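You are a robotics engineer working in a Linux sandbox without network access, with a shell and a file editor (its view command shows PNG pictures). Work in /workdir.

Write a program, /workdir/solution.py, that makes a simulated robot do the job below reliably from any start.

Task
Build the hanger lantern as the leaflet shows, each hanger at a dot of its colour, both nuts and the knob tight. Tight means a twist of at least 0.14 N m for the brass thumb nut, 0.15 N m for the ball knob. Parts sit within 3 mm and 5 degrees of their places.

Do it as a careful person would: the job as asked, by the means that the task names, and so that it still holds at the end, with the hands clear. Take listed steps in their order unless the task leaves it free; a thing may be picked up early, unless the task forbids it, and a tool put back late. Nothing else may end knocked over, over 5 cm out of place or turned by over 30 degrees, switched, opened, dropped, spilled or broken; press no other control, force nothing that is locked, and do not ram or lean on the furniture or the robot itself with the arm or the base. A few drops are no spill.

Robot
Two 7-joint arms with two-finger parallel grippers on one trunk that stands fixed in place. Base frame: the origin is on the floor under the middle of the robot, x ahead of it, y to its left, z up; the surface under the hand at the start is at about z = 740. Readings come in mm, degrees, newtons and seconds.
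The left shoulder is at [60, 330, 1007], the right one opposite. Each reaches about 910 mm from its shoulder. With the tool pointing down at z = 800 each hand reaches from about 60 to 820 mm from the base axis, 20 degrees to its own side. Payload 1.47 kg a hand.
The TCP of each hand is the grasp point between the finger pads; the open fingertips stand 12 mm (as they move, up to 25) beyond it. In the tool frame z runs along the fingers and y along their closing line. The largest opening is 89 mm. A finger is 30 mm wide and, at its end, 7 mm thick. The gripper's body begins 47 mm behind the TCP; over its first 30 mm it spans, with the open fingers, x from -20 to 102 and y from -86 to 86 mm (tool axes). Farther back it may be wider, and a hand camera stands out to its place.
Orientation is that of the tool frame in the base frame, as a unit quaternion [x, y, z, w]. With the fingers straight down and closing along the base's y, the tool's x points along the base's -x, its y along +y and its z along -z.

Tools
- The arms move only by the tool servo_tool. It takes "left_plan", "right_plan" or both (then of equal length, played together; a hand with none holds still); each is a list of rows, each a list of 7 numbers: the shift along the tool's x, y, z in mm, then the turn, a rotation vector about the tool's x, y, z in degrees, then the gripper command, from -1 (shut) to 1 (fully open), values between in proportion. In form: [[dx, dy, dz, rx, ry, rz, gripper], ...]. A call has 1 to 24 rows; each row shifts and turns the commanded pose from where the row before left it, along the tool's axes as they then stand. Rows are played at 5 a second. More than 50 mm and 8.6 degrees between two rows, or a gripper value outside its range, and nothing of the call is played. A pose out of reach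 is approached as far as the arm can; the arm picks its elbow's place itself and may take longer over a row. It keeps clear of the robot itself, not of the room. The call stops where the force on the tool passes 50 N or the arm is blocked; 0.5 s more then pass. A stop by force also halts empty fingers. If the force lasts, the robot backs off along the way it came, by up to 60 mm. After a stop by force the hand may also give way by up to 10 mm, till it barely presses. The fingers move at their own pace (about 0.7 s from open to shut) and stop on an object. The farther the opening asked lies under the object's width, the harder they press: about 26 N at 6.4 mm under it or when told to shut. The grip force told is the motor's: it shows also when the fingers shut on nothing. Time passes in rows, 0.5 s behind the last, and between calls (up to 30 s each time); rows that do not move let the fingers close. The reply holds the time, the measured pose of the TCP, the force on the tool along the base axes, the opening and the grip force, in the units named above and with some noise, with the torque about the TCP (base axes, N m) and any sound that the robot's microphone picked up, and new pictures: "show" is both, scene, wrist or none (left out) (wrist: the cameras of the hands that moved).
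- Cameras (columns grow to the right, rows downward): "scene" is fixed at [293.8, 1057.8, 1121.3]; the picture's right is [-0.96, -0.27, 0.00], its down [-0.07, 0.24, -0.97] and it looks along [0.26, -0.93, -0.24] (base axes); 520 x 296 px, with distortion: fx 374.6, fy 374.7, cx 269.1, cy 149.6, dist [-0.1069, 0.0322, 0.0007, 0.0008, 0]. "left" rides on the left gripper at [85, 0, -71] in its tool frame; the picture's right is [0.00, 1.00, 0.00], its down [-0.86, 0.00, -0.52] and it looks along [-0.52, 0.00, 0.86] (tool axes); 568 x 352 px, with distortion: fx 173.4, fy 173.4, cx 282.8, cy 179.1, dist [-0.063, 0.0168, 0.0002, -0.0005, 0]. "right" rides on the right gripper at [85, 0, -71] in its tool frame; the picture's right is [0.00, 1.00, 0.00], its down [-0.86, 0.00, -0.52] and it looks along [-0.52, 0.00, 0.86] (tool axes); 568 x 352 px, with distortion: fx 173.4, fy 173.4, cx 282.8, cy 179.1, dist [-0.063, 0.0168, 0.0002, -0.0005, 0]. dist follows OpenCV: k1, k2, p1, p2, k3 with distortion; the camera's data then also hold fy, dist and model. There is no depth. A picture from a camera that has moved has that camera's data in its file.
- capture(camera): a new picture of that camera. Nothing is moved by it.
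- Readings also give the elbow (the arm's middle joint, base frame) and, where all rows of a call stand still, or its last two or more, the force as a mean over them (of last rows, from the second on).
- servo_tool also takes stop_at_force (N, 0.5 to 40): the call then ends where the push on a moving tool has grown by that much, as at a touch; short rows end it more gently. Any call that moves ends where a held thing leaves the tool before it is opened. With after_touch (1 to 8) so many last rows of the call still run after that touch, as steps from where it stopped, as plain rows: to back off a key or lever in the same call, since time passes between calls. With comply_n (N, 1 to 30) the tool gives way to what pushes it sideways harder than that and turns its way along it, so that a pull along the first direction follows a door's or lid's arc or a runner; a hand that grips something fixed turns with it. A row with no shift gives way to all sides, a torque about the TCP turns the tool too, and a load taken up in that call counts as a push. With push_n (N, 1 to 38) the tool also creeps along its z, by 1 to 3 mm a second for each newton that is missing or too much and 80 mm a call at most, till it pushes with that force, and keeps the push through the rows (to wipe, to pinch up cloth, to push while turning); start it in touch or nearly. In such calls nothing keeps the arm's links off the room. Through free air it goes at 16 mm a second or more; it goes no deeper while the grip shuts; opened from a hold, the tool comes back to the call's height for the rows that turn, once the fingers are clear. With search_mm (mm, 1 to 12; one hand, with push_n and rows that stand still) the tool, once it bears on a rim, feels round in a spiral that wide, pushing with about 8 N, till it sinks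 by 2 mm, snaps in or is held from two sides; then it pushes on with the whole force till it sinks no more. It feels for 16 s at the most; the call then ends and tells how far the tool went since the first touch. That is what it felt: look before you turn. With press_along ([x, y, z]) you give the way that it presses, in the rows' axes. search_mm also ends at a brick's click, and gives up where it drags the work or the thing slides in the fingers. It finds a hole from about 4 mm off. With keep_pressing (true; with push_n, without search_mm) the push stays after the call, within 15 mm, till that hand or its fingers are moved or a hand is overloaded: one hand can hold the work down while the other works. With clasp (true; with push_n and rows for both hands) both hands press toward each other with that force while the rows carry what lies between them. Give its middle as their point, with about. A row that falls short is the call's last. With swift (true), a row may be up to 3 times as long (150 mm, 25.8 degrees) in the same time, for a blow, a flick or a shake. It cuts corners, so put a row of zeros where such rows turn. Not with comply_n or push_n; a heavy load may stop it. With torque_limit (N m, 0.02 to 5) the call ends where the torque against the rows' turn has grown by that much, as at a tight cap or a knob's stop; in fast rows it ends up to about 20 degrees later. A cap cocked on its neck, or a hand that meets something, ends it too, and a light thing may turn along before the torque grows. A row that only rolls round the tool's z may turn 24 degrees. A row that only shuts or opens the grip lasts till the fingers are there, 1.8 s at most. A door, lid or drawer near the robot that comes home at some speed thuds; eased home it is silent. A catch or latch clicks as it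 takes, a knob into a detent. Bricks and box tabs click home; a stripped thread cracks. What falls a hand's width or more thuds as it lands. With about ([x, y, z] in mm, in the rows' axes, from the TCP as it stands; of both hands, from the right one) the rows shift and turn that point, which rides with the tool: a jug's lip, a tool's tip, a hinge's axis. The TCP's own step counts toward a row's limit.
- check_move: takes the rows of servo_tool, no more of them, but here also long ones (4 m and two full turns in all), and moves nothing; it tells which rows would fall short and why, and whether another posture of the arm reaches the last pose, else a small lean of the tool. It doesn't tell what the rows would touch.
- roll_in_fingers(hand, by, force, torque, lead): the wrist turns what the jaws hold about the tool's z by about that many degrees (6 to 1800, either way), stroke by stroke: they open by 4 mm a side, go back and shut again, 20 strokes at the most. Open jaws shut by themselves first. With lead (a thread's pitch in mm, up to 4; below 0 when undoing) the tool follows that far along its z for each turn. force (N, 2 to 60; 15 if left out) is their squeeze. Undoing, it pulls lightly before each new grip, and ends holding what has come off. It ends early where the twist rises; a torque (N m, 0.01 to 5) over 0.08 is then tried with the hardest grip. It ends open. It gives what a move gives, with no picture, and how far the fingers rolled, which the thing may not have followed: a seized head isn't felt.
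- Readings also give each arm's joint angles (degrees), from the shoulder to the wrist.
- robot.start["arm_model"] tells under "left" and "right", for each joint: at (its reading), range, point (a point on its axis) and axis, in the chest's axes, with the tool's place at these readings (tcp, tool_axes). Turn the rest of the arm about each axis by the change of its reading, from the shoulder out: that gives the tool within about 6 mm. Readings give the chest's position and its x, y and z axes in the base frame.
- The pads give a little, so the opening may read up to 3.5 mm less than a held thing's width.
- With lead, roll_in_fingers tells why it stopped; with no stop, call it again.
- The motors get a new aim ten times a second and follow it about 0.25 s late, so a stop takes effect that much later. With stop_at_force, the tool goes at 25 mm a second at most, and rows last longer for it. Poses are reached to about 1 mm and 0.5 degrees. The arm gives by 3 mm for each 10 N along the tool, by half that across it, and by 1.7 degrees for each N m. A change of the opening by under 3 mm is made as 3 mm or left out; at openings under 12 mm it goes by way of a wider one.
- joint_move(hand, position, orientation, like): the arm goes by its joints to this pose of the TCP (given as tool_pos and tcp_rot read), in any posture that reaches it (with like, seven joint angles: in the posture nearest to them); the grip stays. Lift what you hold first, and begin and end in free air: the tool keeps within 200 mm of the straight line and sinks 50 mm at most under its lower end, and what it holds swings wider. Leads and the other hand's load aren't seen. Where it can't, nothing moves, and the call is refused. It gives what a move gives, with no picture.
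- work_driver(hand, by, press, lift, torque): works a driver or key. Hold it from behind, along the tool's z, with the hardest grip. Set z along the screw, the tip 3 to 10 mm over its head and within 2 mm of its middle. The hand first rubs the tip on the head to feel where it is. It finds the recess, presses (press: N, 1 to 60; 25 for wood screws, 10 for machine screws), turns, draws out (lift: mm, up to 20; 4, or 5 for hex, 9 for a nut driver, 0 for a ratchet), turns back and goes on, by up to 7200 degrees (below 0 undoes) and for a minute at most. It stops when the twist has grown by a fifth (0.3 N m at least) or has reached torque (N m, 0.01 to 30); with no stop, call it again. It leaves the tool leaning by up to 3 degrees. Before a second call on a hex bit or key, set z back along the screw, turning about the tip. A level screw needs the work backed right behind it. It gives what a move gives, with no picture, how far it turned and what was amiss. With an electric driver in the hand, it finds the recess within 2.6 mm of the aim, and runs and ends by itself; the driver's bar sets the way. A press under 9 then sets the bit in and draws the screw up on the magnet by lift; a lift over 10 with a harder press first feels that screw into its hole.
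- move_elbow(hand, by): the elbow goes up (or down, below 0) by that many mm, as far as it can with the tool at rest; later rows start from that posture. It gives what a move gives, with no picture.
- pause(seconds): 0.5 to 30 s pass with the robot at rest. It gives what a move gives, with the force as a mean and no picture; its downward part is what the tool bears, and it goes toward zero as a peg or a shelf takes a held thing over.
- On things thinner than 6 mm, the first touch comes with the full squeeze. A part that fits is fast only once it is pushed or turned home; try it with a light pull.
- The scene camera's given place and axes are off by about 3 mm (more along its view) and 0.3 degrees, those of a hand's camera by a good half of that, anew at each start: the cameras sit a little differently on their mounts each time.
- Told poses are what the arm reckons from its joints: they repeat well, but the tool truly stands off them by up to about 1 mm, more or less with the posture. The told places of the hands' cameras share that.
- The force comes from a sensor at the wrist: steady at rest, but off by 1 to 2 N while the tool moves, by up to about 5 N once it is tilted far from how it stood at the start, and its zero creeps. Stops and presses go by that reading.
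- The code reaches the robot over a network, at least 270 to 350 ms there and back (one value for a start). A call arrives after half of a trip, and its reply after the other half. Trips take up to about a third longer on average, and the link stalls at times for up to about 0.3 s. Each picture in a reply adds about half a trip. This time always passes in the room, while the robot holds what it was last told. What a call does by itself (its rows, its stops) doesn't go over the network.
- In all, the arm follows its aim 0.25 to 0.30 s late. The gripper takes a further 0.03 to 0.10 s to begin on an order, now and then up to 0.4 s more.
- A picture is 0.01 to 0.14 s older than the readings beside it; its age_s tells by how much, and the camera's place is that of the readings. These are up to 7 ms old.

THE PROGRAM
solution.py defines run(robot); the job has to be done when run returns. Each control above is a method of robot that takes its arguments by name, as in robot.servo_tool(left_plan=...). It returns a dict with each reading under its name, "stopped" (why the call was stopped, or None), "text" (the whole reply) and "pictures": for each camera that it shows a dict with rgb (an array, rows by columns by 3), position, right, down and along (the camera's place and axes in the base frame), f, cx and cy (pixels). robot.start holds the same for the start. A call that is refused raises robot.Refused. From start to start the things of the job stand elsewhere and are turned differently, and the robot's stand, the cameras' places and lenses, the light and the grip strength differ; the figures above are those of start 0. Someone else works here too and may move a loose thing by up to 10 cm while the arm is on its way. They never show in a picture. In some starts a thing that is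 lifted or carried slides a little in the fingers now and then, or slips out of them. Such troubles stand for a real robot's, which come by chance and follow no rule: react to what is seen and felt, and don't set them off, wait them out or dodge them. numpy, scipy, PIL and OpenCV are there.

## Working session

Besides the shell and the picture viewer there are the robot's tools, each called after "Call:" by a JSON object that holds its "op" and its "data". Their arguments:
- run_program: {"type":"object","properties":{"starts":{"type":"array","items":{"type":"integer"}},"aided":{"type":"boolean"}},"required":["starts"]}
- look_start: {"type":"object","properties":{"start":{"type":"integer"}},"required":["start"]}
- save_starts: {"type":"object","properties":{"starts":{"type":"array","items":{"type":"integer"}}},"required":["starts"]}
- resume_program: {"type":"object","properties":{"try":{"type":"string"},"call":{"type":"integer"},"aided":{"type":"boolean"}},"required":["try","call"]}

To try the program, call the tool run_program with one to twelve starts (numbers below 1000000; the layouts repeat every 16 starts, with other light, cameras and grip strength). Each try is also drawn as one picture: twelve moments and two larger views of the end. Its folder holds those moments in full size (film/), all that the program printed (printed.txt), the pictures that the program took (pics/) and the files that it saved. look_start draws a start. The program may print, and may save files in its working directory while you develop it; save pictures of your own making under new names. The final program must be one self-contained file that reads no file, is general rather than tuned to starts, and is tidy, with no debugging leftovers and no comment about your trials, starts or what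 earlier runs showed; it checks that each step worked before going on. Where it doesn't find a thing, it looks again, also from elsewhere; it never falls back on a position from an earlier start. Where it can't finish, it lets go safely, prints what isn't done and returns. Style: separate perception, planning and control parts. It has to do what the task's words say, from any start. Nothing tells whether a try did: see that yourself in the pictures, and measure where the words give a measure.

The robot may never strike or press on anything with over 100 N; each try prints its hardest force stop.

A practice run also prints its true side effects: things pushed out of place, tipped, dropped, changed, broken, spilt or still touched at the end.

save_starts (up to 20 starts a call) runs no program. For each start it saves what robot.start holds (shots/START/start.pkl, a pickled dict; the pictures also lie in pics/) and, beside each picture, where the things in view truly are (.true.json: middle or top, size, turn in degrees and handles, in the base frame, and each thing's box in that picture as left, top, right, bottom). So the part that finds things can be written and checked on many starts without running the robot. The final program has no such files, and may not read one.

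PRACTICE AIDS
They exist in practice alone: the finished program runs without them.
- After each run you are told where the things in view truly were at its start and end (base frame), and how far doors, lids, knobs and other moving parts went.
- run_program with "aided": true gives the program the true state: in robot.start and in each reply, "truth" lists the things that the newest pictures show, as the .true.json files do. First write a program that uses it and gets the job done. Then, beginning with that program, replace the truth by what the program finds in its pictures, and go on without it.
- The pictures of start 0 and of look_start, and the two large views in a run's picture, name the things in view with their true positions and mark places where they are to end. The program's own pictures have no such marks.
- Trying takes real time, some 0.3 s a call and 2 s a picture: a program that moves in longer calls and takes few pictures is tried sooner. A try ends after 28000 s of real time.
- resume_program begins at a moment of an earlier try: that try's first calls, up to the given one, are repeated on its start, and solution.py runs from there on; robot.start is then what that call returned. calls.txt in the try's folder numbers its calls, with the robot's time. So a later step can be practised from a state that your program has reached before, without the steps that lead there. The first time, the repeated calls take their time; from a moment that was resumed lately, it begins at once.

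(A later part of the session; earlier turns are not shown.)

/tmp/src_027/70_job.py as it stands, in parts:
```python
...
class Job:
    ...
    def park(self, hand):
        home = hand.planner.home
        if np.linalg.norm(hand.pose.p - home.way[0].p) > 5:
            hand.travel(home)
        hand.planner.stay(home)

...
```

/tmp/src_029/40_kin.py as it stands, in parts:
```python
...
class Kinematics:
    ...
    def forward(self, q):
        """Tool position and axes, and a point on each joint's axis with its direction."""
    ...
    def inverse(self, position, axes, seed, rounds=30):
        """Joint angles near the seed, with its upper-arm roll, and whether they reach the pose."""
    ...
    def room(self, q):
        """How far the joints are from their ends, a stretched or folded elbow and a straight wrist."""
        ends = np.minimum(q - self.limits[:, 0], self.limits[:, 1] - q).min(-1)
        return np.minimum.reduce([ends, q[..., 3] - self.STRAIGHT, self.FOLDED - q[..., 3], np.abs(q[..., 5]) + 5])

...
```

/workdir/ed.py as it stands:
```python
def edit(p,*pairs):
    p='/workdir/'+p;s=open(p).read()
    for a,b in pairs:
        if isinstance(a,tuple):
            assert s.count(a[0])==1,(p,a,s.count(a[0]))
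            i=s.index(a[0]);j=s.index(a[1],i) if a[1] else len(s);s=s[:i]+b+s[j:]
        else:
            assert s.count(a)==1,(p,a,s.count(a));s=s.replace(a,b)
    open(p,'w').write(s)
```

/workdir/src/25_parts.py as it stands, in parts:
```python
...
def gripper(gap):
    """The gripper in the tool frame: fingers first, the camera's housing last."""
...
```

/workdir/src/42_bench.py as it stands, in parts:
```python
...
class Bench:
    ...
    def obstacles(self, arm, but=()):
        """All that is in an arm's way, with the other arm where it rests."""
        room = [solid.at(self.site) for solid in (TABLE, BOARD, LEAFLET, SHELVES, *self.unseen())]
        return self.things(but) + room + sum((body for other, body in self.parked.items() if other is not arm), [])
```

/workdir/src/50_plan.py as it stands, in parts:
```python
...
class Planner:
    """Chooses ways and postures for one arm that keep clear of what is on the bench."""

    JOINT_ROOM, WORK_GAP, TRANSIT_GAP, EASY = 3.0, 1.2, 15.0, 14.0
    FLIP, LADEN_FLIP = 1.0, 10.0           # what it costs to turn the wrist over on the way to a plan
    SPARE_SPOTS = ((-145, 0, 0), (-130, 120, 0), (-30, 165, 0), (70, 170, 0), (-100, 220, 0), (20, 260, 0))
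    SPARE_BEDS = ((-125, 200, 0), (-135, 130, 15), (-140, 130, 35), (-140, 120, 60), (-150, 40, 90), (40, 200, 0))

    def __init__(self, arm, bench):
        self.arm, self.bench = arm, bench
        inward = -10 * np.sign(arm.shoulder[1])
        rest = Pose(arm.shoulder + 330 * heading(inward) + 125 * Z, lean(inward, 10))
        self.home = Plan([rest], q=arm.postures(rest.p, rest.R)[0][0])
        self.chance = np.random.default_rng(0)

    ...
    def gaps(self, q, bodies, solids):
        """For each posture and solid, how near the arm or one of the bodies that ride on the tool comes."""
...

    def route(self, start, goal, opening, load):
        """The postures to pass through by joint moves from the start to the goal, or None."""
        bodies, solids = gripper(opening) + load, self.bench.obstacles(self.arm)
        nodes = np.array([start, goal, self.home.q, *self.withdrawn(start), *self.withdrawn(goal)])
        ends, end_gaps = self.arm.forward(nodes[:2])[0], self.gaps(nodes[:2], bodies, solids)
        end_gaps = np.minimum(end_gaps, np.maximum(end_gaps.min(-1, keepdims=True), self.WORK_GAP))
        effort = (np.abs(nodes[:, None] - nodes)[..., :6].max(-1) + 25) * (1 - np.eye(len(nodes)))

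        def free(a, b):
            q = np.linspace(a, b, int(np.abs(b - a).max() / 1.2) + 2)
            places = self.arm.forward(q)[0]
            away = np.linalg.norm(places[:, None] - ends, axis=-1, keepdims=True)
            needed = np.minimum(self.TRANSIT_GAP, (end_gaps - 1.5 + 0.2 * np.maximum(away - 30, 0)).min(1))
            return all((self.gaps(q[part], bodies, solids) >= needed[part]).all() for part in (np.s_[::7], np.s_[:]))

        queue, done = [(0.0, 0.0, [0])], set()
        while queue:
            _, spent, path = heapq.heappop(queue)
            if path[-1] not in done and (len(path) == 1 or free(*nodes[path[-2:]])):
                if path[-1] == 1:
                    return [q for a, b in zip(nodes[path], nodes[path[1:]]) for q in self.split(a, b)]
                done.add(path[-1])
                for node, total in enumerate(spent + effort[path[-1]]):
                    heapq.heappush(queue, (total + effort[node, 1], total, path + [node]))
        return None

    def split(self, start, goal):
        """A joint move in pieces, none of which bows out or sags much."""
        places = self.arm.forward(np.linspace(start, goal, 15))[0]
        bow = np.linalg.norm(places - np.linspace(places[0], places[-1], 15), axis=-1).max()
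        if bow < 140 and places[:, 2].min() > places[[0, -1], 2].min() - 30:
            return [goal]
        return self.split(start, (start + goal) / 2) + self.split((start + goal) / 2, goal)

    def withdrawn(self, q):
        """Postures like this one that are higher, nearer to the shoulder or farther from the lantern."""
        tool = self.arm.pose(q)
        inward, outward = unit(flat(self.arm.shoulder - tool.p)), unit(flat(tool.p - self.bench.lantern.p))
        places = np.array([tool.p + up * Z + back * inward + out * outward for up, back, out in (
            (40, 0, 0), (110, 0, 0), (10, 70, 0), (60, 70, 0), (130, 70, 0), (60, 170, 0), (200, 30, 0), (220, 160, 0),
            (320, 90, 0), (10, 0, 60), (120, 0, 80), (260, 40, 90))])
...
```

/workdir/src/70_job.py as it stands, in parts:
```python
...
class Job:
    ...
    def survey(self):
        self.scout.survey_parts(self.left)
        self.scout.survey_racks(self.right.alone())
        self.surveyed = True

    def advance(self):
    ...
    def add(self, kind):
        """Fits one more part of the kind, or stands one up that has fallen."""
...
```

```bash
cd /workdir && cat > /tmp/e.py <<'E'
import sys; sys.path.insert(0,'/workdir')
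from ed import edit
edit('src/50_plan.py',
 (("    def route(","    def split("),'''    def route(self, start, goal, opening, load):
        """The postures to pass through by joint moves from the start to the goal, or None."""
        bodies, solids = gripper(opening) + load, self.bench.obstacles(self.arm)
        ends, end_gaps = self.arm.forward(np.array([start, goal]))[0], self.gaps(np.array([start, goal]), bodies, solids)
        end_gaps = np.minimum(end_gaps, np.maximum(end_gaps.min(-1, keepdims=True), self.WORK_GAP))

        def clear(gap, q):
            away = np.linalg.norm(self.arm.forward(q)[0][:, None] - ends, axis=-1, keepdims=True)
            needed = np.minimum(gap, (end_gaps - 1.5 + 0.2 * np.maximum(away - 30, 0)).min(1))
            return (self.gaps(q, bodies, solids) >= needed).all(-1)

        usual = [self.home.q, *self.withdrawn(start), *self.withdrawn(goal)]
        path = self.shortest([start, goal, *usual], partial(clear, self.TRANSIT_GAP))
        if not path and load:
            explored = self.explore(start, goal, partial(clear, self.TIGHT_GAP + 3))
            path = self.shortest([start, goal, *explored], partial(clear, self.TIGHT_GAP))
        return [q for a, b in zip(path, path[1:]) for q in self.split(a, b)] if path else None

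    @staticmethod
    def shortest(nodes, clear):
        """The quickest chain of clear joint moves from the first of the postures to the second; empty if none is."""
        nodes = np.array(nodes)
        effort = (np.abs(nodes[:, None] - nodes)[..., :6].max(-1) + 25) * (1 - np.eye(len(nodes)))

        def free(a, b):
            q = np.linspace(a, b, int(np.abs(b - a).max() / 1.2) + 2)
            return clear(q[::7]).all() and clear(q).all()

        queue, done = [(0.0, 0.0, [0])], set()
        while queue:
            _, spent, path = heapq.heappop(queue)
            if path[-1] not in done and (len(path) == 1 or free(*nodes[path[-2:]])):
                if path[-1] == 1:
                    return list(nodes[path])
                done.add(path[-1])
                for node, total in enumerate(spent + effort[path[-1]]):
                    heapq.heappush(queue, (total + effort[node, 1], total, path + [node]))
        return []

    def explore(self, start, goal, clear, rounds=60, shoots=16, samples=12):
        """Postures on some way from the start to the goal: a tree of short moves grows from each till they meet."""
        chance, sweep = np.random.default_rng(0), np.array([1, 1, 1, 0.8, 0.5, 0.5, 0.3])
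        trees = [[start]], [[goal]]
        for turn in range(rounds):
            tree, other = trees[turn % 2], trees[1 - turn % 2]
            tips, marks = (np.array([branch[-1] for branch in branches]) for branches in (tree, other))
            facing = np.argsort(np.linalg.norm((marks[:, None] - tips) * sweep, axis=-1).min(1))[:4]
            roots = tips[(len(tips) * chance.uniform(size=shoots) ** 0.5).astype(int)]
            tools, axes = self.arm.forward(roots)[:2]
            turns = Rotation.from_rotvec(chance.normal(0, 20, (shoots, 3)), degrees=True).as_matrix()
            places = tools + chance.normal((0, 0, 40), 60, (shoots, 3))
            aims = np.concatenate([marks[facing], self.arm.inverse(places, turns @ axes, roots, rounds=4)[0]])
            parents = np.linalg.norm((aims[:, None] - tips) * sweep, axis=-1).argmin(1)
            moves = aims - tips[parents]
            shares = np.minimum(1.3 * samples / (np.abs(moves * sweep).max(-1) + 1e-9), 1)
            q = np.linspace(tips[parents], tips[parents] + shares[:, None] * moves, samples + 1, axis=1)[:, 1:]
            good = clear(q.reshape(-1, 7)).reshape(-1, samples) & (self.arm.room(q) > self.JOINT_ROOM)
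            for shoot, (parent, length) in enumerate(zip(parents, good.cumprod(1).sum(1))):
                if shoot < len(facing) and length == samples and shares[shoot] == 1:
                    return tree[parent][1:] + other[facing[shoot]][1:]
                if length > 2:
                    tree.append(tree[parent] + [q[shoot, length - 1]])
        return []

'''),
 ("JOINT_ROOM, WORK_GAP, TRANSIT_GAP, EASY = 3.0, 1.2, 15.0, 14.0","JOINT_ROOM, WORK_GAP, TIGHT_GAP, TRANSIT_GAP, EASY = 3.0, 1.2, 6.0, 15.0, 14.0"),
 ("(-150, 40, 90), (40, 200, 0))","(-150, 40, 90), (-150, -45, 90),\n                  (40, 200, 0))"))
edit('src/70_job.py',("        self.surveyed = True\n","        self.right.park()\n        self.surveyed = True\n"))
E
python /tmp/e.py; timeout 550 python t44.py 1 14 > /tmp/a.txt & timeout 550 python t44.py 2 14 > /tmp/b.txt; wait; cat /tmp/a.txt /tmp/b.txt
```

```text
7 4 [ 127. -425.] 126 r az-85 l0 c13 shift [-150.   40.] l az-90 l58 c22 rack az90 l32 OK 31s
14 6 [ 144. -434.] 159 r az-52 l0 c11 shift [-135.  130.] l az105 l90 c27 rack az-0 l20 OK 71s
2 0 [ 130. -321.] 129 NOPICK 5s
11 4 [ 115. -139.] 12 r az12 l58 c32 rack az90 l32 OK 4s
8 4 [ 149. -369.] -70 r az-70 l22 c25 rack az90 l68 OK 1s
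5 0 [ 111. -315.] 111 r az-69 l20 c17 shift [-135.  130.] l az15 l58 c37 rack az90 l32 OK 19s
7 6 [ 220. -324.] -86 r az-86 l11 c30 rack az-90 l79 OK 1s
2 0 [ 150. -230.] 153 r az-27 l58 c27 rack az90 l32 OK 4s
1 7 [ 134. -305.] 30 r az30 l0 c24 rack az90 l90 OK 1s
13 4 [ 100. -390.] -73 r az-73 l0 c36 rack az-90 l90 OK 5s
6 7 [ 112. -385.] -36 r az-67 l0 c14 shift [-125.  200.] l az180 l33 c30 rack az-90 l57 OK 11s
7 3 [  61. -196.] -121 r az28 l0 c12 shift [-135.  130.] l az105 l90 c27 rack az-0 l20 OK 43s
11 2 [ 112. -399.] -79 r az-79 l0 c41 rack az-90 l90 OK 6s
2 1 [  72. -142.] 5 r az5 l0 c12 shift [-140.  130.] l az-145 l58 c14 rack az-90 l32 OK 15s
1 6 [ 155. -199.] -98 r az82 l58 c18 rack az90 l32 OK 2s
2 0 [ 103. -325.] -114 r az97 l35 c26 shift [ 40. 200.] r az-0 l58 c20 rack az-90 l32 OK 25s
13 4 [ 138. -373.] -41 NOPICK 5s
2 7 [  86. -418.] -49 r az-49 l0 c12 shift [-135.  130.] l az15 l45 c31 rack az90 l45 OK 41s
4 0 [ 278. -146.] 43 NOPICK 2s
8 2 [ 129. -439.] -103 r az77 l11 c32 rack az-90 l79 OK 8s
1 5 [ 145. -249.] -158 r az22 l0 c11 shift [-140.  120.] l az-120 l58 c11 rack az-90 l32 OK 23s
13 4 [ 153. -194.] -17 NOPICK 5s
10 1 [  69. -230.] 127 r az-53 l0 c11 shift [-125.  200.] r az180 l58 c14 rack az-90 l32 OK 16s
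15 2 [ 153. -139.] -124 r az56 l0 c12 shift [-125.  200.] r az180 l58 c14 rack az-90 l32 OK 15s
13 4 [ 265. -397.] 120 NOPICK 2s
8 0 [ 145. -150.] -158 r az-9 l20 c11 shift [-140.  120.] l az-120 l58 c20 rack az90 l32 OK 15s
11 7 [-171. -588.] 70 r az70 l20 c17 shift [-135.  130.] r az-165 l58 c15 rack az90 l32 OK 18s
6 0 [142. -93.] 51 r az19 l20 c17 shift [-125.  200.] r az-180 l58 c15 rack az-90 l32 OK 13s
```

```bash
cd /workdir && ls && ls src exp && wc -l src/* && cat b.sh
```

```text
__pycache__
b.sh
cal0.py
data.py
dev.py
ed.py
exp
kin0.py
lens.pkl
lg.sh
lib0.py
m1.py
m2.py
m3.py
m4.py
m5.py
mont.py
mont2.py
mot0.py
pics
rp.py
runs
seat.pkl
sheet.py
shots
sm.sh
solution.py
src
start0
syn.py
t1.py
t10.py
t11.py
t12.py
t13.py
t14.py
t15.py
t16.py
t17.py
t18.py
t19.py
t2.py
t20.py
t21.py
t22.py
t23.py
t24.py
t25.py
t26.py
t27.py
t28.py
t29.py
t3.py
t30.py
t31.py
t32.py
t33.py
t34.py
t35.py
t36.py
t37.py
t38.py
t39.py
t4.py
t40.py
t41.py
t42.py
t43.py
t44.py
t5.py
t6.py
t7.py
t8.py
t9.py
v
exp:
ctl.py
drops.py
e1.py
e2.py
e3.py
e4.py
e5.py
e6.py
e7.py
probe_patch.py
trace.py

src:
10_geometry.py
20_solids.py
25_parts.py
27_kinds.py
30_vision.py
32_find.py
34_track.py
40_kin.py
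42_bench.py
50_plan.py
60_hand.py
70_job.py
   116 src/10_geometry.py
   128 src/20_solids.py
   116 src/25_parts.py
   154 src/27_kinds.py
   188 src/30_vision.py
   146 src/32_find.py
    62 src/34_track.py
    76 src/40_kin.py
   179 src/42_bench.py
   344 src/50_plan.py
   197 src/60_hand.py
   544 src/70_job.py
  2250 total
#!/bin/bash
# b.sh final | b.sh dev [stop-expression] [resume-checkpoint]
cd /workdir; cat src/*.py > solution.py
if [ "$1" = dev ]; then
  cat exp/trace.py >> solution.py
  echo "STOP = ${2:-None}" >> solution.py
  echo "RESUME = '/workdir/runs/$3'" >> solution.py
  [ -f exp/patch.py ] && cat exp/patch.py >> solution.py
fi
python -c "exec(open('solution.py').read())" && wc -l solution.py
```

```bash
cd /workdir && cat src/70_job.py
```

```text
# ======================================================================================================
# The job
# ======================================================================================================

def rays_down(slope):
    """Lines of sight from all round that fall at this slope."""
    return [np.cos(np.radians(slope)) * heading(azimuth) - np.sin(np.radians(slope)) * Z for azimuth in range(0, 360, 45)]


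class Scout:
    """Takes the cameras to where they can see, and keeps the bench up to date."""

    # Where to look down from, in the site's frame. The first ones of each list are always used.
    BASE_EYES = ((0, 40, 440), (-110, 130, 420), (90, 130, 400), (-60, -60, 420))
    PART_EYES = ((-170, 190, 311), (-170, 350, 311), (10, 350, 311), (10, 190, 311))
    RACK_EYES = ((-190, -300, 421), (-50, -260, 421))
    SWEEP = [*product((-170, -20, 130), (-470, -320, -170, 150, 300, 450), [0]), (-170, 0, 0), (170, 0, 0), (0, 0, 200)]

    def __init__(self, bench, hands):
        self.bench, self.hands = bench, hands

    def by_nearness(self, point):
        return sorted(self.hands, key=lambda hand: np.linalg.norm(hand.planner.arm.shoulder - point))

    def look_down(self, hand, eye):
        """A view of what lies under this point of the site, from straight above or nearly so."""
        ground = self.bench.site @ flat(eye)
        for farther, rays in product((1, 1.5), ([-Z], rays_down(78), rays_down(64))):
            for _, plan in feasible([(hand, hand.planner.looks(ground, rays, farther * eye[2], hand.posture, hand.opening))]):
                hand.travel(plan)
                return [hand.look()]
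        return []

    def look_round(self, hand, point, distance, slope=55, but=()):
        """Two views of a point, about a quarter turn apart."""
        views, rays = [], rays_down(slope) + rays_down(slope + 18)
        while len(views) < 2:
            offers = ((hand, hand.planner.looks(point, some, farther * distance, hand.posture, hand.opening, but))
                      for farther in (1, 1.35) for some in (rays[:len(rays) // 2], rays))
            _, plan = next(feasible(offers), (None, None))
            if not plan:
                break
            hand.travel(plan)
            views.append(hand.look())
            rays = [ray for ray in rays if abs(unit(flat(ray)) @ unit(flat(plan.aim))) < 0.5]
        return views

    def find_base(self, hand):
        bench, views = self.bench, []
        for eye in self.BASE_EYES:
            views += self.look_down(hand, eye)
            for _, base in search(views, BASE_LOOK, bench.site.p, (220, 220)) if views else ():
                bench.site = bench.lantern = upright(base.p, wrap(base.yaw, 180))
                bench.base_seen = True
                return views
        raise Trouble("the lantern's base is not to be seen")

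    def calibrate(self, hand, views):
        """Sets the hand's camera right from views with open fingers and two more of the base. Gives them all."""
        hand.shape_fingers(25.0)
        views = views + self.look_round(hand, self.bench.lantern @ (100 * Z), 290, 62, but=[BASE])
        hand.lens, base = calibrate(views, self.bench.lantern)
        views = [view.through(hand.lens) for view in views]
        if support(views[-2:], BASE, base) < LIKELY:
            raise Trouble(f"the {hand.side} camera does not show the base clearly")
        self.bench.lantern = upright(base.p, base.yaw)
        return views

    def survey_parts(self, hand):
        bench = self.bench
        views = self.calibrate(hand, self.find_base(hand))
        bench.site = bench.lantern
        bench.dots = dict(zip(SOCKETS, dot_paints(views, bench.lantern)))
        hand.shape_fingers(0.0)
        views = sum((self.look_down(hand, eye) for eye in self.PART_EYES), [])
        for kind in LOOSE_KINDS:
            self.note(views, kind, bench.site @ [-10, 250, 0], (250, 320))

    def leave_shelves(self, hand):
        """A hand that starts at the shelves first comes straight out of them."""
        site = self.bench.site
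        nearest = min(solid.at(site.inv @ hand.pose).skin(20)[:, 1].min() for solid in gripper(hand.gap))
        if nearest < SHELF_FRONT + 5:
            hand.creep(hand.aim + (SHELF_FRONT + 10 - nearest) * site.R[:, 1])

    def survey_racks(self, hand):
        bench = self.bench
        self.leave_shelves(hand)
        views = self.calibrate(hand, sum((self.look_down(hand, eye) for eye in self.RACK_EYES), []))
        for kind in HANGER_KINDS:
            self.note(views[:-2], kind, bench.site @ [-60, -310, 0], (170, 140))
        for hanger in bench.loose(*HANGER_KINDS):
            hanger.sure = True
            bench.slots.append(hanger.pose)

    def note(self, views, kind, middle, span, stray=False):
        """Adds to the bench such parts of the kind as it lacks and the views show in this area."""
        bench = self.bench
        lacking, others = bench.lacking(kind), bench.things([RACK])
        if not (lacking and views):
            return []
        if stray:
            found = [bench.stray(kind, pose) for _, pose in self.strays(views, kind, middle, span, others)[:1]]
        else:
            found = [Piece(kind, pose) for _, pose in search(
                views, kind.look, flat(middle) + bench.site.p[2] * Z, span, lacking, others, bench.on_table)]
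        found = [piece for piece in found if not bench.shunned(piece)]
        bench.pieces += found
        return found

    def strays(self, views, kind, middle, span, others):
        """Scores and poses for a part that may rest in any way and on any top, the surest first."""
        bench, look = self.bench, FALLEN_LOOKS.get(kind.look, kind.look)
        if kind in HANGER_KINDS:
            middle = flat(middle) + bench.site.p[2] * Z
            return (search(views, look, middle, span, 1, others)
                    or search_fallen_hanger(views, look, middle, span + 130, [*others, LEAFLET.at(bench.site)]))
        found = [search(views, look, flat(middle) + floor.top * Z, span, 1, others, bench.bears)
                 for floor in bench.floors() if floor.overhang(middle) < span]
        return sorted(sum(found, []), key=first, reverse=True)

    def inspect(self, piece, moves=2):
        """Replaces a piece by what close views show where it should be, or nearby."""
        bench, kind = self.bench, piece.kind
        hand = self.by_nearness(piece.heart)[0].alone()
        hand.shape_fingers(min(kind.width + OPEN_BY, 45.0))
        views = self.look_round(hand, piece.heart, kind.viewed_from, but=[piece])
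        bench.pieces.remove(piece)
        for seen in self.note(views, kind, piece.heart, 30, piece.stray) or self.note(views, kind, piece.heart, 140, True):
            seen.sure = not moves or np.linalg.norm(flat(seen.heart - piece.heart)) < 0.15 * kind.viewed_from
            if not seen.sure:
                self.inspect(seen, moves - 1)

    def locate(self, kind):
        """A loose part of the kind: one that was lost, or else the nearest. Missing ones are looked for first."""
        bench = self.bench
        unswept, last_seen = list(self.SWEEP), bench.site @ [-20, 250, 0]
        while True:
            if not bench.lacking(kind):
                piece = min(bench.loose(kind), key=lambda piece: np.linalg.norm(piece.pose.p - bench.site.p) - 1e4 * piece.stray)
                if piece.sure:
                    return piece
                last_seen = piece.heart
                self.inspect(piece)
            elif unswept:
                unswept.sort(key=lambda spot: np.linalg.norm(bench.site @ spot - last_seen))
                spot = unswept.pop(0)
                hand = self.by_nearness(bench.site @ spot)[0].alone()
                self.note(self.look_down(hand, spot + 1.3 * kind.viewed_from * Z), kind, bench.site @ spot, 130, True)
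            else:
                bench.snags.clear()
                raise Trouble(f"a {kind.name} is not to be seen")

    def sight_hold(self, hand):
        """Measures how the part sits in the fingers."""
        view = hand.look()
        if hand.piece:
            hand.hold, slid = track_hold(view, hand.piece.kind, hand.known_hold, self.bench.things())
            hand.known_hold = hand.hold if slid else hand.known_hold
        return view

    def sight(self, hand, turns=(0,)):
        """Measures the lantern, and the part in the fingers, from where the hand is."""
        bench, view = self.bench, self.sight_hold(hand)
        bench.set_lantern(*track_lantern([view], bench, [solid.at(view.tool) for solid in hand.load], turns))
        return view

    def measure(self, views, piece, least=None):
        """A piece's pose near where it should be, or None if the views don't show it there."""
        if not views:
            return None
        look, others = piece.look, self.bench.things([piece])
        doubt = (1.2, 1.2, 0.5, 0.01, 0.01, 0.01) if piece.kind.small else (1.5, 1.5, 1.0, *np.minimum(look.doubt[3:], 1.5))
        pose = fit(views, look.shape, piece.pose, doubt, others)
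        return pose if likeness(views, look, pose, others) > (least or 0.8 * look.least) else None


class Job:
    """Builds the lantern part by part, in the leaflet's order."""

    TRIES = 12
    WORKPLACE = np.array([580.0, 40.0, 749.0])
    STATION = -112.5                       # the side of the site from which hangers are set in
    HOPS = ((0, 0), (0, 0), (1.5, 0), (-1.5, 0), (0, 1.4), (0, -1.4), (3, 0), (-3, 0),
            (1.8, 1.8), (-1.8, -1.8), (1.8, -1.8), (-1.8, 1.8))
    SHAKES = (0.8, 1.3, 1.8)
    CAUGHT, JAMMED = 7.0, 20.0
    HOLD_DOWN, FREE_TURNS, MOST_TURNS = 15.0, 5.4, 8
    SNUG, SPARE_TORQUE = 0.11, 0.005

    def __init__(self, robot):
        self.bench = Bench(upright(self.WORKPLACE))
        self.left, self.right = self.hands = [Hand(robot, side, self.bench) for side in ("left", "right")]
        self.left.partner, self.right.partner = self.right, self.left
        self.scout = Scout(self.bench, self.hands)
        self.surveyed = False

    def survey(self):
        self.scout.survey_parts(self.left)
        self.scout.survey_racks(self.right.alone())
        self.right.park()
        self.surveyed = True

    def advance(self):
        """Does the next thing that is to do."""
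        if not self.surveyed:
            return self.survey()
        for kind in LEAFLET_ORDER:
            for piece in self.bench.fitted(kind):
                if kind.torque and not piece.tight:
                    return self.tighten(piece)
            if len(self.bench.fitted(kind)) < kind.count:
                return self.add(kind)

    def build(self):
        """Goes on to the end. A step that fails is begun anew from what is then to be seen, a number of times."""
        bench, most, idle = self.bench, 0, 0
        while self.undone():
            try:
                self.advance()
            except Trouble as trouble:
                print(f"Trying again, as {trouble}.")
                bench.setbacks += 1
            else:
                bench.setbacks = 0
            progress = sum(bool(piece.seat) + piece.tight for piece in bench.pieces)
            most, idle = max(most, progress), 0 if progress > most else idle + 1
            if idle > self.TRIES:
                raise Trouble("the work does not get on")
        for hand in self.hands:
            hand.park()

    def add(self, kind):
        """Fits one more part of the kind, or stands one up that has fallen."""
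        if kind is LIDS:
            self.turn_lantern(self.bench.site.yaw, 8.0)
        piece = self.scout.locate(kind)
        if piece.fallen:
            seat, hands = None, self.scout.by_nearness(piece.heart)
        elif kind in HANGER_KINDS:
            seat, hands = self.present_dot(kind), [self.right]
        else:
            seat, hands = self.bench.free_seats(kind)[0], self.hands
        self.bench.snags.append(piece.heart)
        try:
            hand, plan = first_plan(chain(((hand, hand.planner.picking(piece, seat)) for hand in hands),
                                          ((hand, hand.planner.fetching(piece)) for hand in hands)))
        except Trouble:
            piece.sure = False
            raise
        try:
            self.move(hand.alone(), piece, plan, seat)
        except Slipped:
            self.withdraw(hand, piece)
            if not seat or np.linalg.norm(flat(piece.pose.p - self.bench.place_of(kind, seat).p)) > 8:
                self.bench.lose(piece)
                raise
            piece.seat = seat
        if seat:
            self.confirm(hand, piece, kind.rest)

    def move(self, hand, piece, picking, seat):
        """Takes the piece to its seat or, without one, stands it up. If that fails, it is put back."""
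        trail = []
        try:
            self.take(hand, piece, picking)
            if seat:
                self.bring(hand, seat, trail)
            else:
                self.stand_up(hand)
        except Trouble:
            if hand.piece:
                self.put_back(hand, picking, trail)
            raise

    def take(self, hand, piece, plan):
        kind, (frame, grip) = piece.kind, plan.aim
        hand.travel(plan)
        seen = self.scout.measure([hand.look()], piece)
        piece.sure = False
        if not seen:
            raise Trouble(f"the {kind.name} is no longer where it was")
        frame, piece.pose = seen @ piece.pose.inv @ frame, seen
        hover, grasp = backed(frame @ grip, kind.clear), frame @ grip
        hand.go(hover)
        hand.creep(grasp, slack=0.0 if piece.standing else 4.0)
        hand.fingers(0.0)
        if not (piece.fallen and kind.slimmest or kind.width) - 2.5 < hand.gap < kind.width + 2.5:
            hand.fingers(plan.opening)
            hand.go(hover, pace=10)
            raise Trouble(f"the fingers did not close on the {kind.name} as they should")
        self.bench.pieces.remove(piece)
        self.bench.in_hand, self.bench.snags = [piece], []
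        hand.piece, hand.gripped = piece, hand.gap
        hand.hold = hand.known_hold = grip.inv + (hand.pose.inv @ grasp.p) * [1, 0, 1]
        if hand.go(grasp + LIFT * Z, pace=10, stop_at_force=self.JAMMED if piece.standing else self.CAUGHT):
            hand.go(grasp, pace=10)
            self.let_go(hand)
            raise Trouble(f"the {kind.name} is caught on something")
        self.scout.sight_hold(hand)

    def bring(self, hand, seat, trail):
        """Carries the held part to its seat, lowers it in and leaves it there. Notes its way in on the trail."""
        bench, piece, kind = self.bench, hand.piece, hand.piece.kind
        _, plan = first_plan((hand, hand.planner.placing(piece, hand.aim @ hand.hold, hand.hold, seat, hand.posture, margin))
                             for margin in (Planner.WORK_GAP, -3.0))
        seat, twist, lead_in = plan.aim
        hand.travel(plan)
        hand.go(*plan.way[1:len(lead_in) + 1])
        trail += plan.way[:len(lead_in) + 1]
        self.approach(hand, seat, trail)
        self.lower(hand, seat)
        if twist:
            hand.go(hand.aim - 0.7 * Z)
            hand.screw(twist, (hand.aim @ hand.hold).p)
        piece.seat, piece.pose = seat, bench.place_of(kind, seat) + kind.rest * Z
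        self.let_go(hand)

    def approach(self, hand, seat, trail):
        """Goes from the first stop before the seat to the last, and measures at each."""
        kind = hand.piece.kind
        self.scout.sight(hand)
        for stop in kind.stops[1:]:
            hand.creep(stop_before(self.bench.place_of(kind, seat), hand.hold, stop))
            trail.append(hand.aim)
            (self.scout.sight_hold if kind.covers else self.scout.sight)(hand)

    def lower(self, hand, seat):
        """Lowers the held part into its seat. Where it lands beside its guide, it is lifted and tried a little aside.

        A threaded part is first set on the thread's tip on purpose: that is the level under which it has to sink.
        """
        kind = hand.piece.kind
        gauge = [(0, 4.8)] if kind.torque else []
        for hop in (*gauge, *self.HOPS[bool(gauge):]):
            place = self.bench.place_of(kind, seat)
            over, under = (stop_before(place, hand.hold, (*hop, up)) for up in (kind.entry + 4, kind.rest - 6))
            hand.go(over, pace=3)
            height = self.sink(hand, place, under, () if hop in gauge else self.SHAKES)
            if kind.torque and not height > kind.rest - 4 and hop not in gauge:
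                raise Trouble(f"the {kind.name} does not meet the thread")
            if hop not in gauge and height < kind.seated:
                return
            if abs(height - kind.entry) < 5 and (hop in gauge or not gauge):
                hand.hold = hand.known_hold = hand.hold + (kind.entry - height) * hand.pose.R[2]
            hand.go(over, pace=5)
            if kind.covers:
                hand.go(*[stop_before(place, hand.hold, stop) for stop in kind.stops[::-1]], pace=12)
                self.approach(hand, seat, [])
            else:
                self.scout.sight(hand)
        raise Trouble(f"the {kind.name} does not go into its seat")

    def sink(self, hand, place, under, shakes=SHAKES):
        """Goes down as far as the held part will, shaking it ever more where it catches.

        Gives its height over its place, which is not a number if it has met nothing.
        """
        kind = hand.piece.kind
        for count, shake in enumerate((*shakes, None)):
            if not hand.feel(under):
                return np.nan
            height = ((hand.pose @ hand.hold).p - place.p)[2]
            on_rim = count <= bool(kind.torque) and kind not in HANGER_KINDS
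            if not shake or not kind.seated <= height < kind.entry + (1.5 if on_rim else -2.5):
                return height
            pressed = hand.aim - 0.8 * Z
            hand.go(*[(pressed + shake * heading(60 * i)).turned(rot(Z, shake * np.sin(2.1 * i)), place.p)
                      for i in range(12)], pressed)

    def stand_up(self, hand):
        """Stands the held part up or, where that can't be, lays it where it can be taken in a better grip."""
        piece, planner = hand.piece, hand.planner
        _, plan = first_plan((hand, ways(piece, hand.hold, hand.posture, margin))
                             for ways in (planner.standing, planner.shifting) for margin in (Planner.WORK_GAP, -3.0))
        self.set_down(hand, plan, plan.aim)
        piece.pose, piece.fallen = plan.aim, plan.aim.tilt > 45
        self.let_go(hand)

    def set_down(self, hand, plan, place):
        """Carries the held part to the plan's first pose and lowers it to its place under that."""
        hand.travel(plan)
        for hop in self.HOPS[1:]:
            self.scout.sight_hold(hand)
            hand.creep(stop_before(place, hand.hold, (*hop, LIFT - 8)))
            if not self.sink(hand, place, stop_before(place, hand.hold, (*hop, -14))) > 10:
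                return
            hand.go(stop_before(place, hand.hold, (*hop, LIFT - 8)), pace=5)
        raise Trouble(f"the {hand.piece.kind.name} does not come down in its place")

    def put_back(self, hand, picking, trail):
        """Goes back along the trail and sets the held part down where it was taken, or else on what is under it."""
        piece = hand.piece
        try:
            hand.go(*trail[::-1], pace=8)
            self.set_down(hand, replace(picking, way=picking.way[-1:], q=hand.planner.end_of(picking)), picking.aim[0])
        except Trouble:
            if not hand.piece:
                raise
            with suppress(OutOfReach):
                hand.go(hand.aim - 400 * Z, pace=4, stop_at_force=3)
            piece.pose = hand.pose @ hand.hold
        piece.stray = True
        self.let_go(hand)

    def let_go(self, hand):
        piece, hand.piece = hand.piece, None
        self.withdraw(hand, piece)

    def withdraw(self, hand, piece):
        """Opens the fingers a little and takes them away from the piece that they held."""
        kind = piece.kind
        self.bench.pieces.append(piece)
        self.bench.in_hand = []
        aside = hand.aim + kind.shy * hand.aim.R[:, 1]
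        hand.play([(aside, kind.width + kind.release)] * 3)
        hand.leave(backed(aside, kind.clear))

    def confirm(self, hand, piece, height=0.0):
        """Checks by picture that a part that was just left is at this height over its seat."""
        kind, bench = piece.kind, self.bench
        for looks in (lambda: [self.scout.sight(hand)],
                      lambda: self.scout.look_round(hand, piece.heart, 200, but=[BASE, *bench.pieces])):
            views = looks()
            piece.pose = bench.place_of(kind, piece.seat) + height * Z
            seen = self.scout.measure(views, piece, FAINT)
            if seen and np.linalg.norm(seen.p - piece.pose.p) < 3.2 and (piece.pose.inv @ seen).tilt < 4:
                return
        if piece.tight:
            piece.tight = False
        elif seen and kind not in HANGER_KINDS:
            piece.seat, piece.pose, piece.sure = None, seen, True
        else:
            bench.lose(piece)
        raise Trouble(f"the {kind.name} is not in its place")

    def tighten(self, piece):
        """Screws a nut or the knob home with one hand, while the other keeps the base from turning along."""
        hand, plan, helper, pressing = self.team_for(piece)
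        helper.travel(pressing)
        try:
            helper.creep(pressing.way[1])
            self.screw_home(hand, piece, plan, helper)
        finally:
            hand.park()
            helper.leave(helper.aim + 7 * Z, pressing.way[0])
            helper.park()

    def team_for(self, piece):
        """A hand with a plan for the strokes, and the other with one to hold the base down out of its way."""
        for hand in self.hands:
            hand.park()
        for tilt, angle, (hand, helper) in product((0, 4, 8, 12, 18), (240, 168, 120, 96, 72), (self.hands, self.hands[::-1])):
            if hand.planner.screwing(piece, tilt, angle, hand.posture):
                for _, pressing in feasible([(helper, helper.planner.pressing(helper.posture))]):
                    helper.planner.stay(pressing)
                    for _, plan in feasible([(hand, hand.planner.screwing(piece, tilt, angle, hand.posture))]):
                        return hand, plan, helper, pressing
                    helper.park()
        raise Trouble(f"the arms cannot get at the {piece.kind.name} to tighten it")

    def screw_home(self, hand, piece, plan, helper):
        """Runs it down, then has the base held and goes on till the wrist has twice felt the torque asked for.

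        A stop by torque springs back a little, so two strokes follow in which the pads slip.
        """
        kind, (grip, angle), stalls = piece.kind, plan.aim, []
        hand.travel(plan)
        self.scout.sight(hand)
        hand.creep(grip + piece.pose.p)
        stroke, short = partial(hand.stroke, hand.aim, piece.pose.p, plan.opening), min(angle, 120)
        try:
            for _ in range(int(self.FREE_TURNS * 360 / angle)):
                if stroke(angle, torque_limit=self.SNUG):
                    break
            helper.bear_down(self.HOLD_DOWN)
            while sum(stalls[-3:]) < 2:
                stalls.append(stroke(short, torque_limit=kind.torque + self.SPARE_TORQUE))
                if len(stalls) * short > self.MOST_TURNS * 360 or hand.gap < kind.width - 3:
                    raise Trouble(f"the {kind.name} does not get tight")
            stroke(short)
            stroke(short)
        finally:
            hand.fingers(plan.opening)
            hand.leave(backed(hand.aim, kind.clear - 10))
        piece.tight = True
        self.confirm(hand, piece)

    def present_dot(self, kind):
        """Turns a free dot of the hanger's colour to the station, and gives its seat.

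        The yellow ones are brought round one way and the teal ones the other, which ends about where it began.
        """
        bench, sense = self.bench, 1 if kind is YELLOWS else -1
        yaws = {seat: bench.site.yaw + self.STATION - seat.yaw for seat in bench.free_seats(kind)}
        seat = min(yaws, key=lambda seat: (sense * (yaws[seat] - bench.lantern.yaw) + 30) % 360)
        self.turn_lantern(yaws[seat], 5.0)
        return seat

    def turn_lantern(self, yaw, tolerance):
        """Turns the lantern in its jig, with open fingers that push on the two nuts."""
        bench = self.bench
        for _ in range(4):
            angle = np.clip(wrap(yaw - bench.lantern.yaw), -100, 100)
            if abs(angle) < tolerance:
                return
            hand, plan = first_plan((hand, hand.planner.turning(angle, tilt, hand.posture))
                                    for tilt in (0, 1.5, 3, 4.5) for hand in self.hands[::-1])
            hand.alone().travel(plan)
            planned = bench.lantern
            self.scout.sight(hand)
            above, down, *turning, raised, clear = (pose + bench.lantern.p - planned.p for pose in plan.way)
            hand.go(above)
            hand.creep(down)
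            hand.go(*turning)
            bench.set_lantern(upright(bench.lantern.p, bench.lantern.yaw + angle), bench.play)
            hand.leave(raised)
            self.scout.sight(hand, turns=(0, -4, 4, -8, 8))
            hand.leave(clear)
        raise Trouble("the lantern does not turn as it should")

    def give_up(self):
        for hand in self.hands:
            with suppress(Trouble):
                if hand.piece:
                    self.let_go(hand)
                hand.park()

    def undone(self):
        lacking = [f"{kind.count - len(self.bench.fitted(kind))} x {kind.name} not fitted" for kind in LEAFLET_ORDER
                   if len(self.bench.fitted(kind)) < kind.count]
        return lacking + [f"{piece.kind.name} not tight" for piece in self.bench.fitted(NUTS, KNOBS) if not piece.tight]


def run(robot):
    job = Job(robot)
    try:
        job.build()
        print("The lantern is built.")
    except Trouble as trouble:
        job.give_up()
        print(f"Stopped, as {trouble}. Not done: {', '.join(job.undone()) or 'the last check'}.")
```

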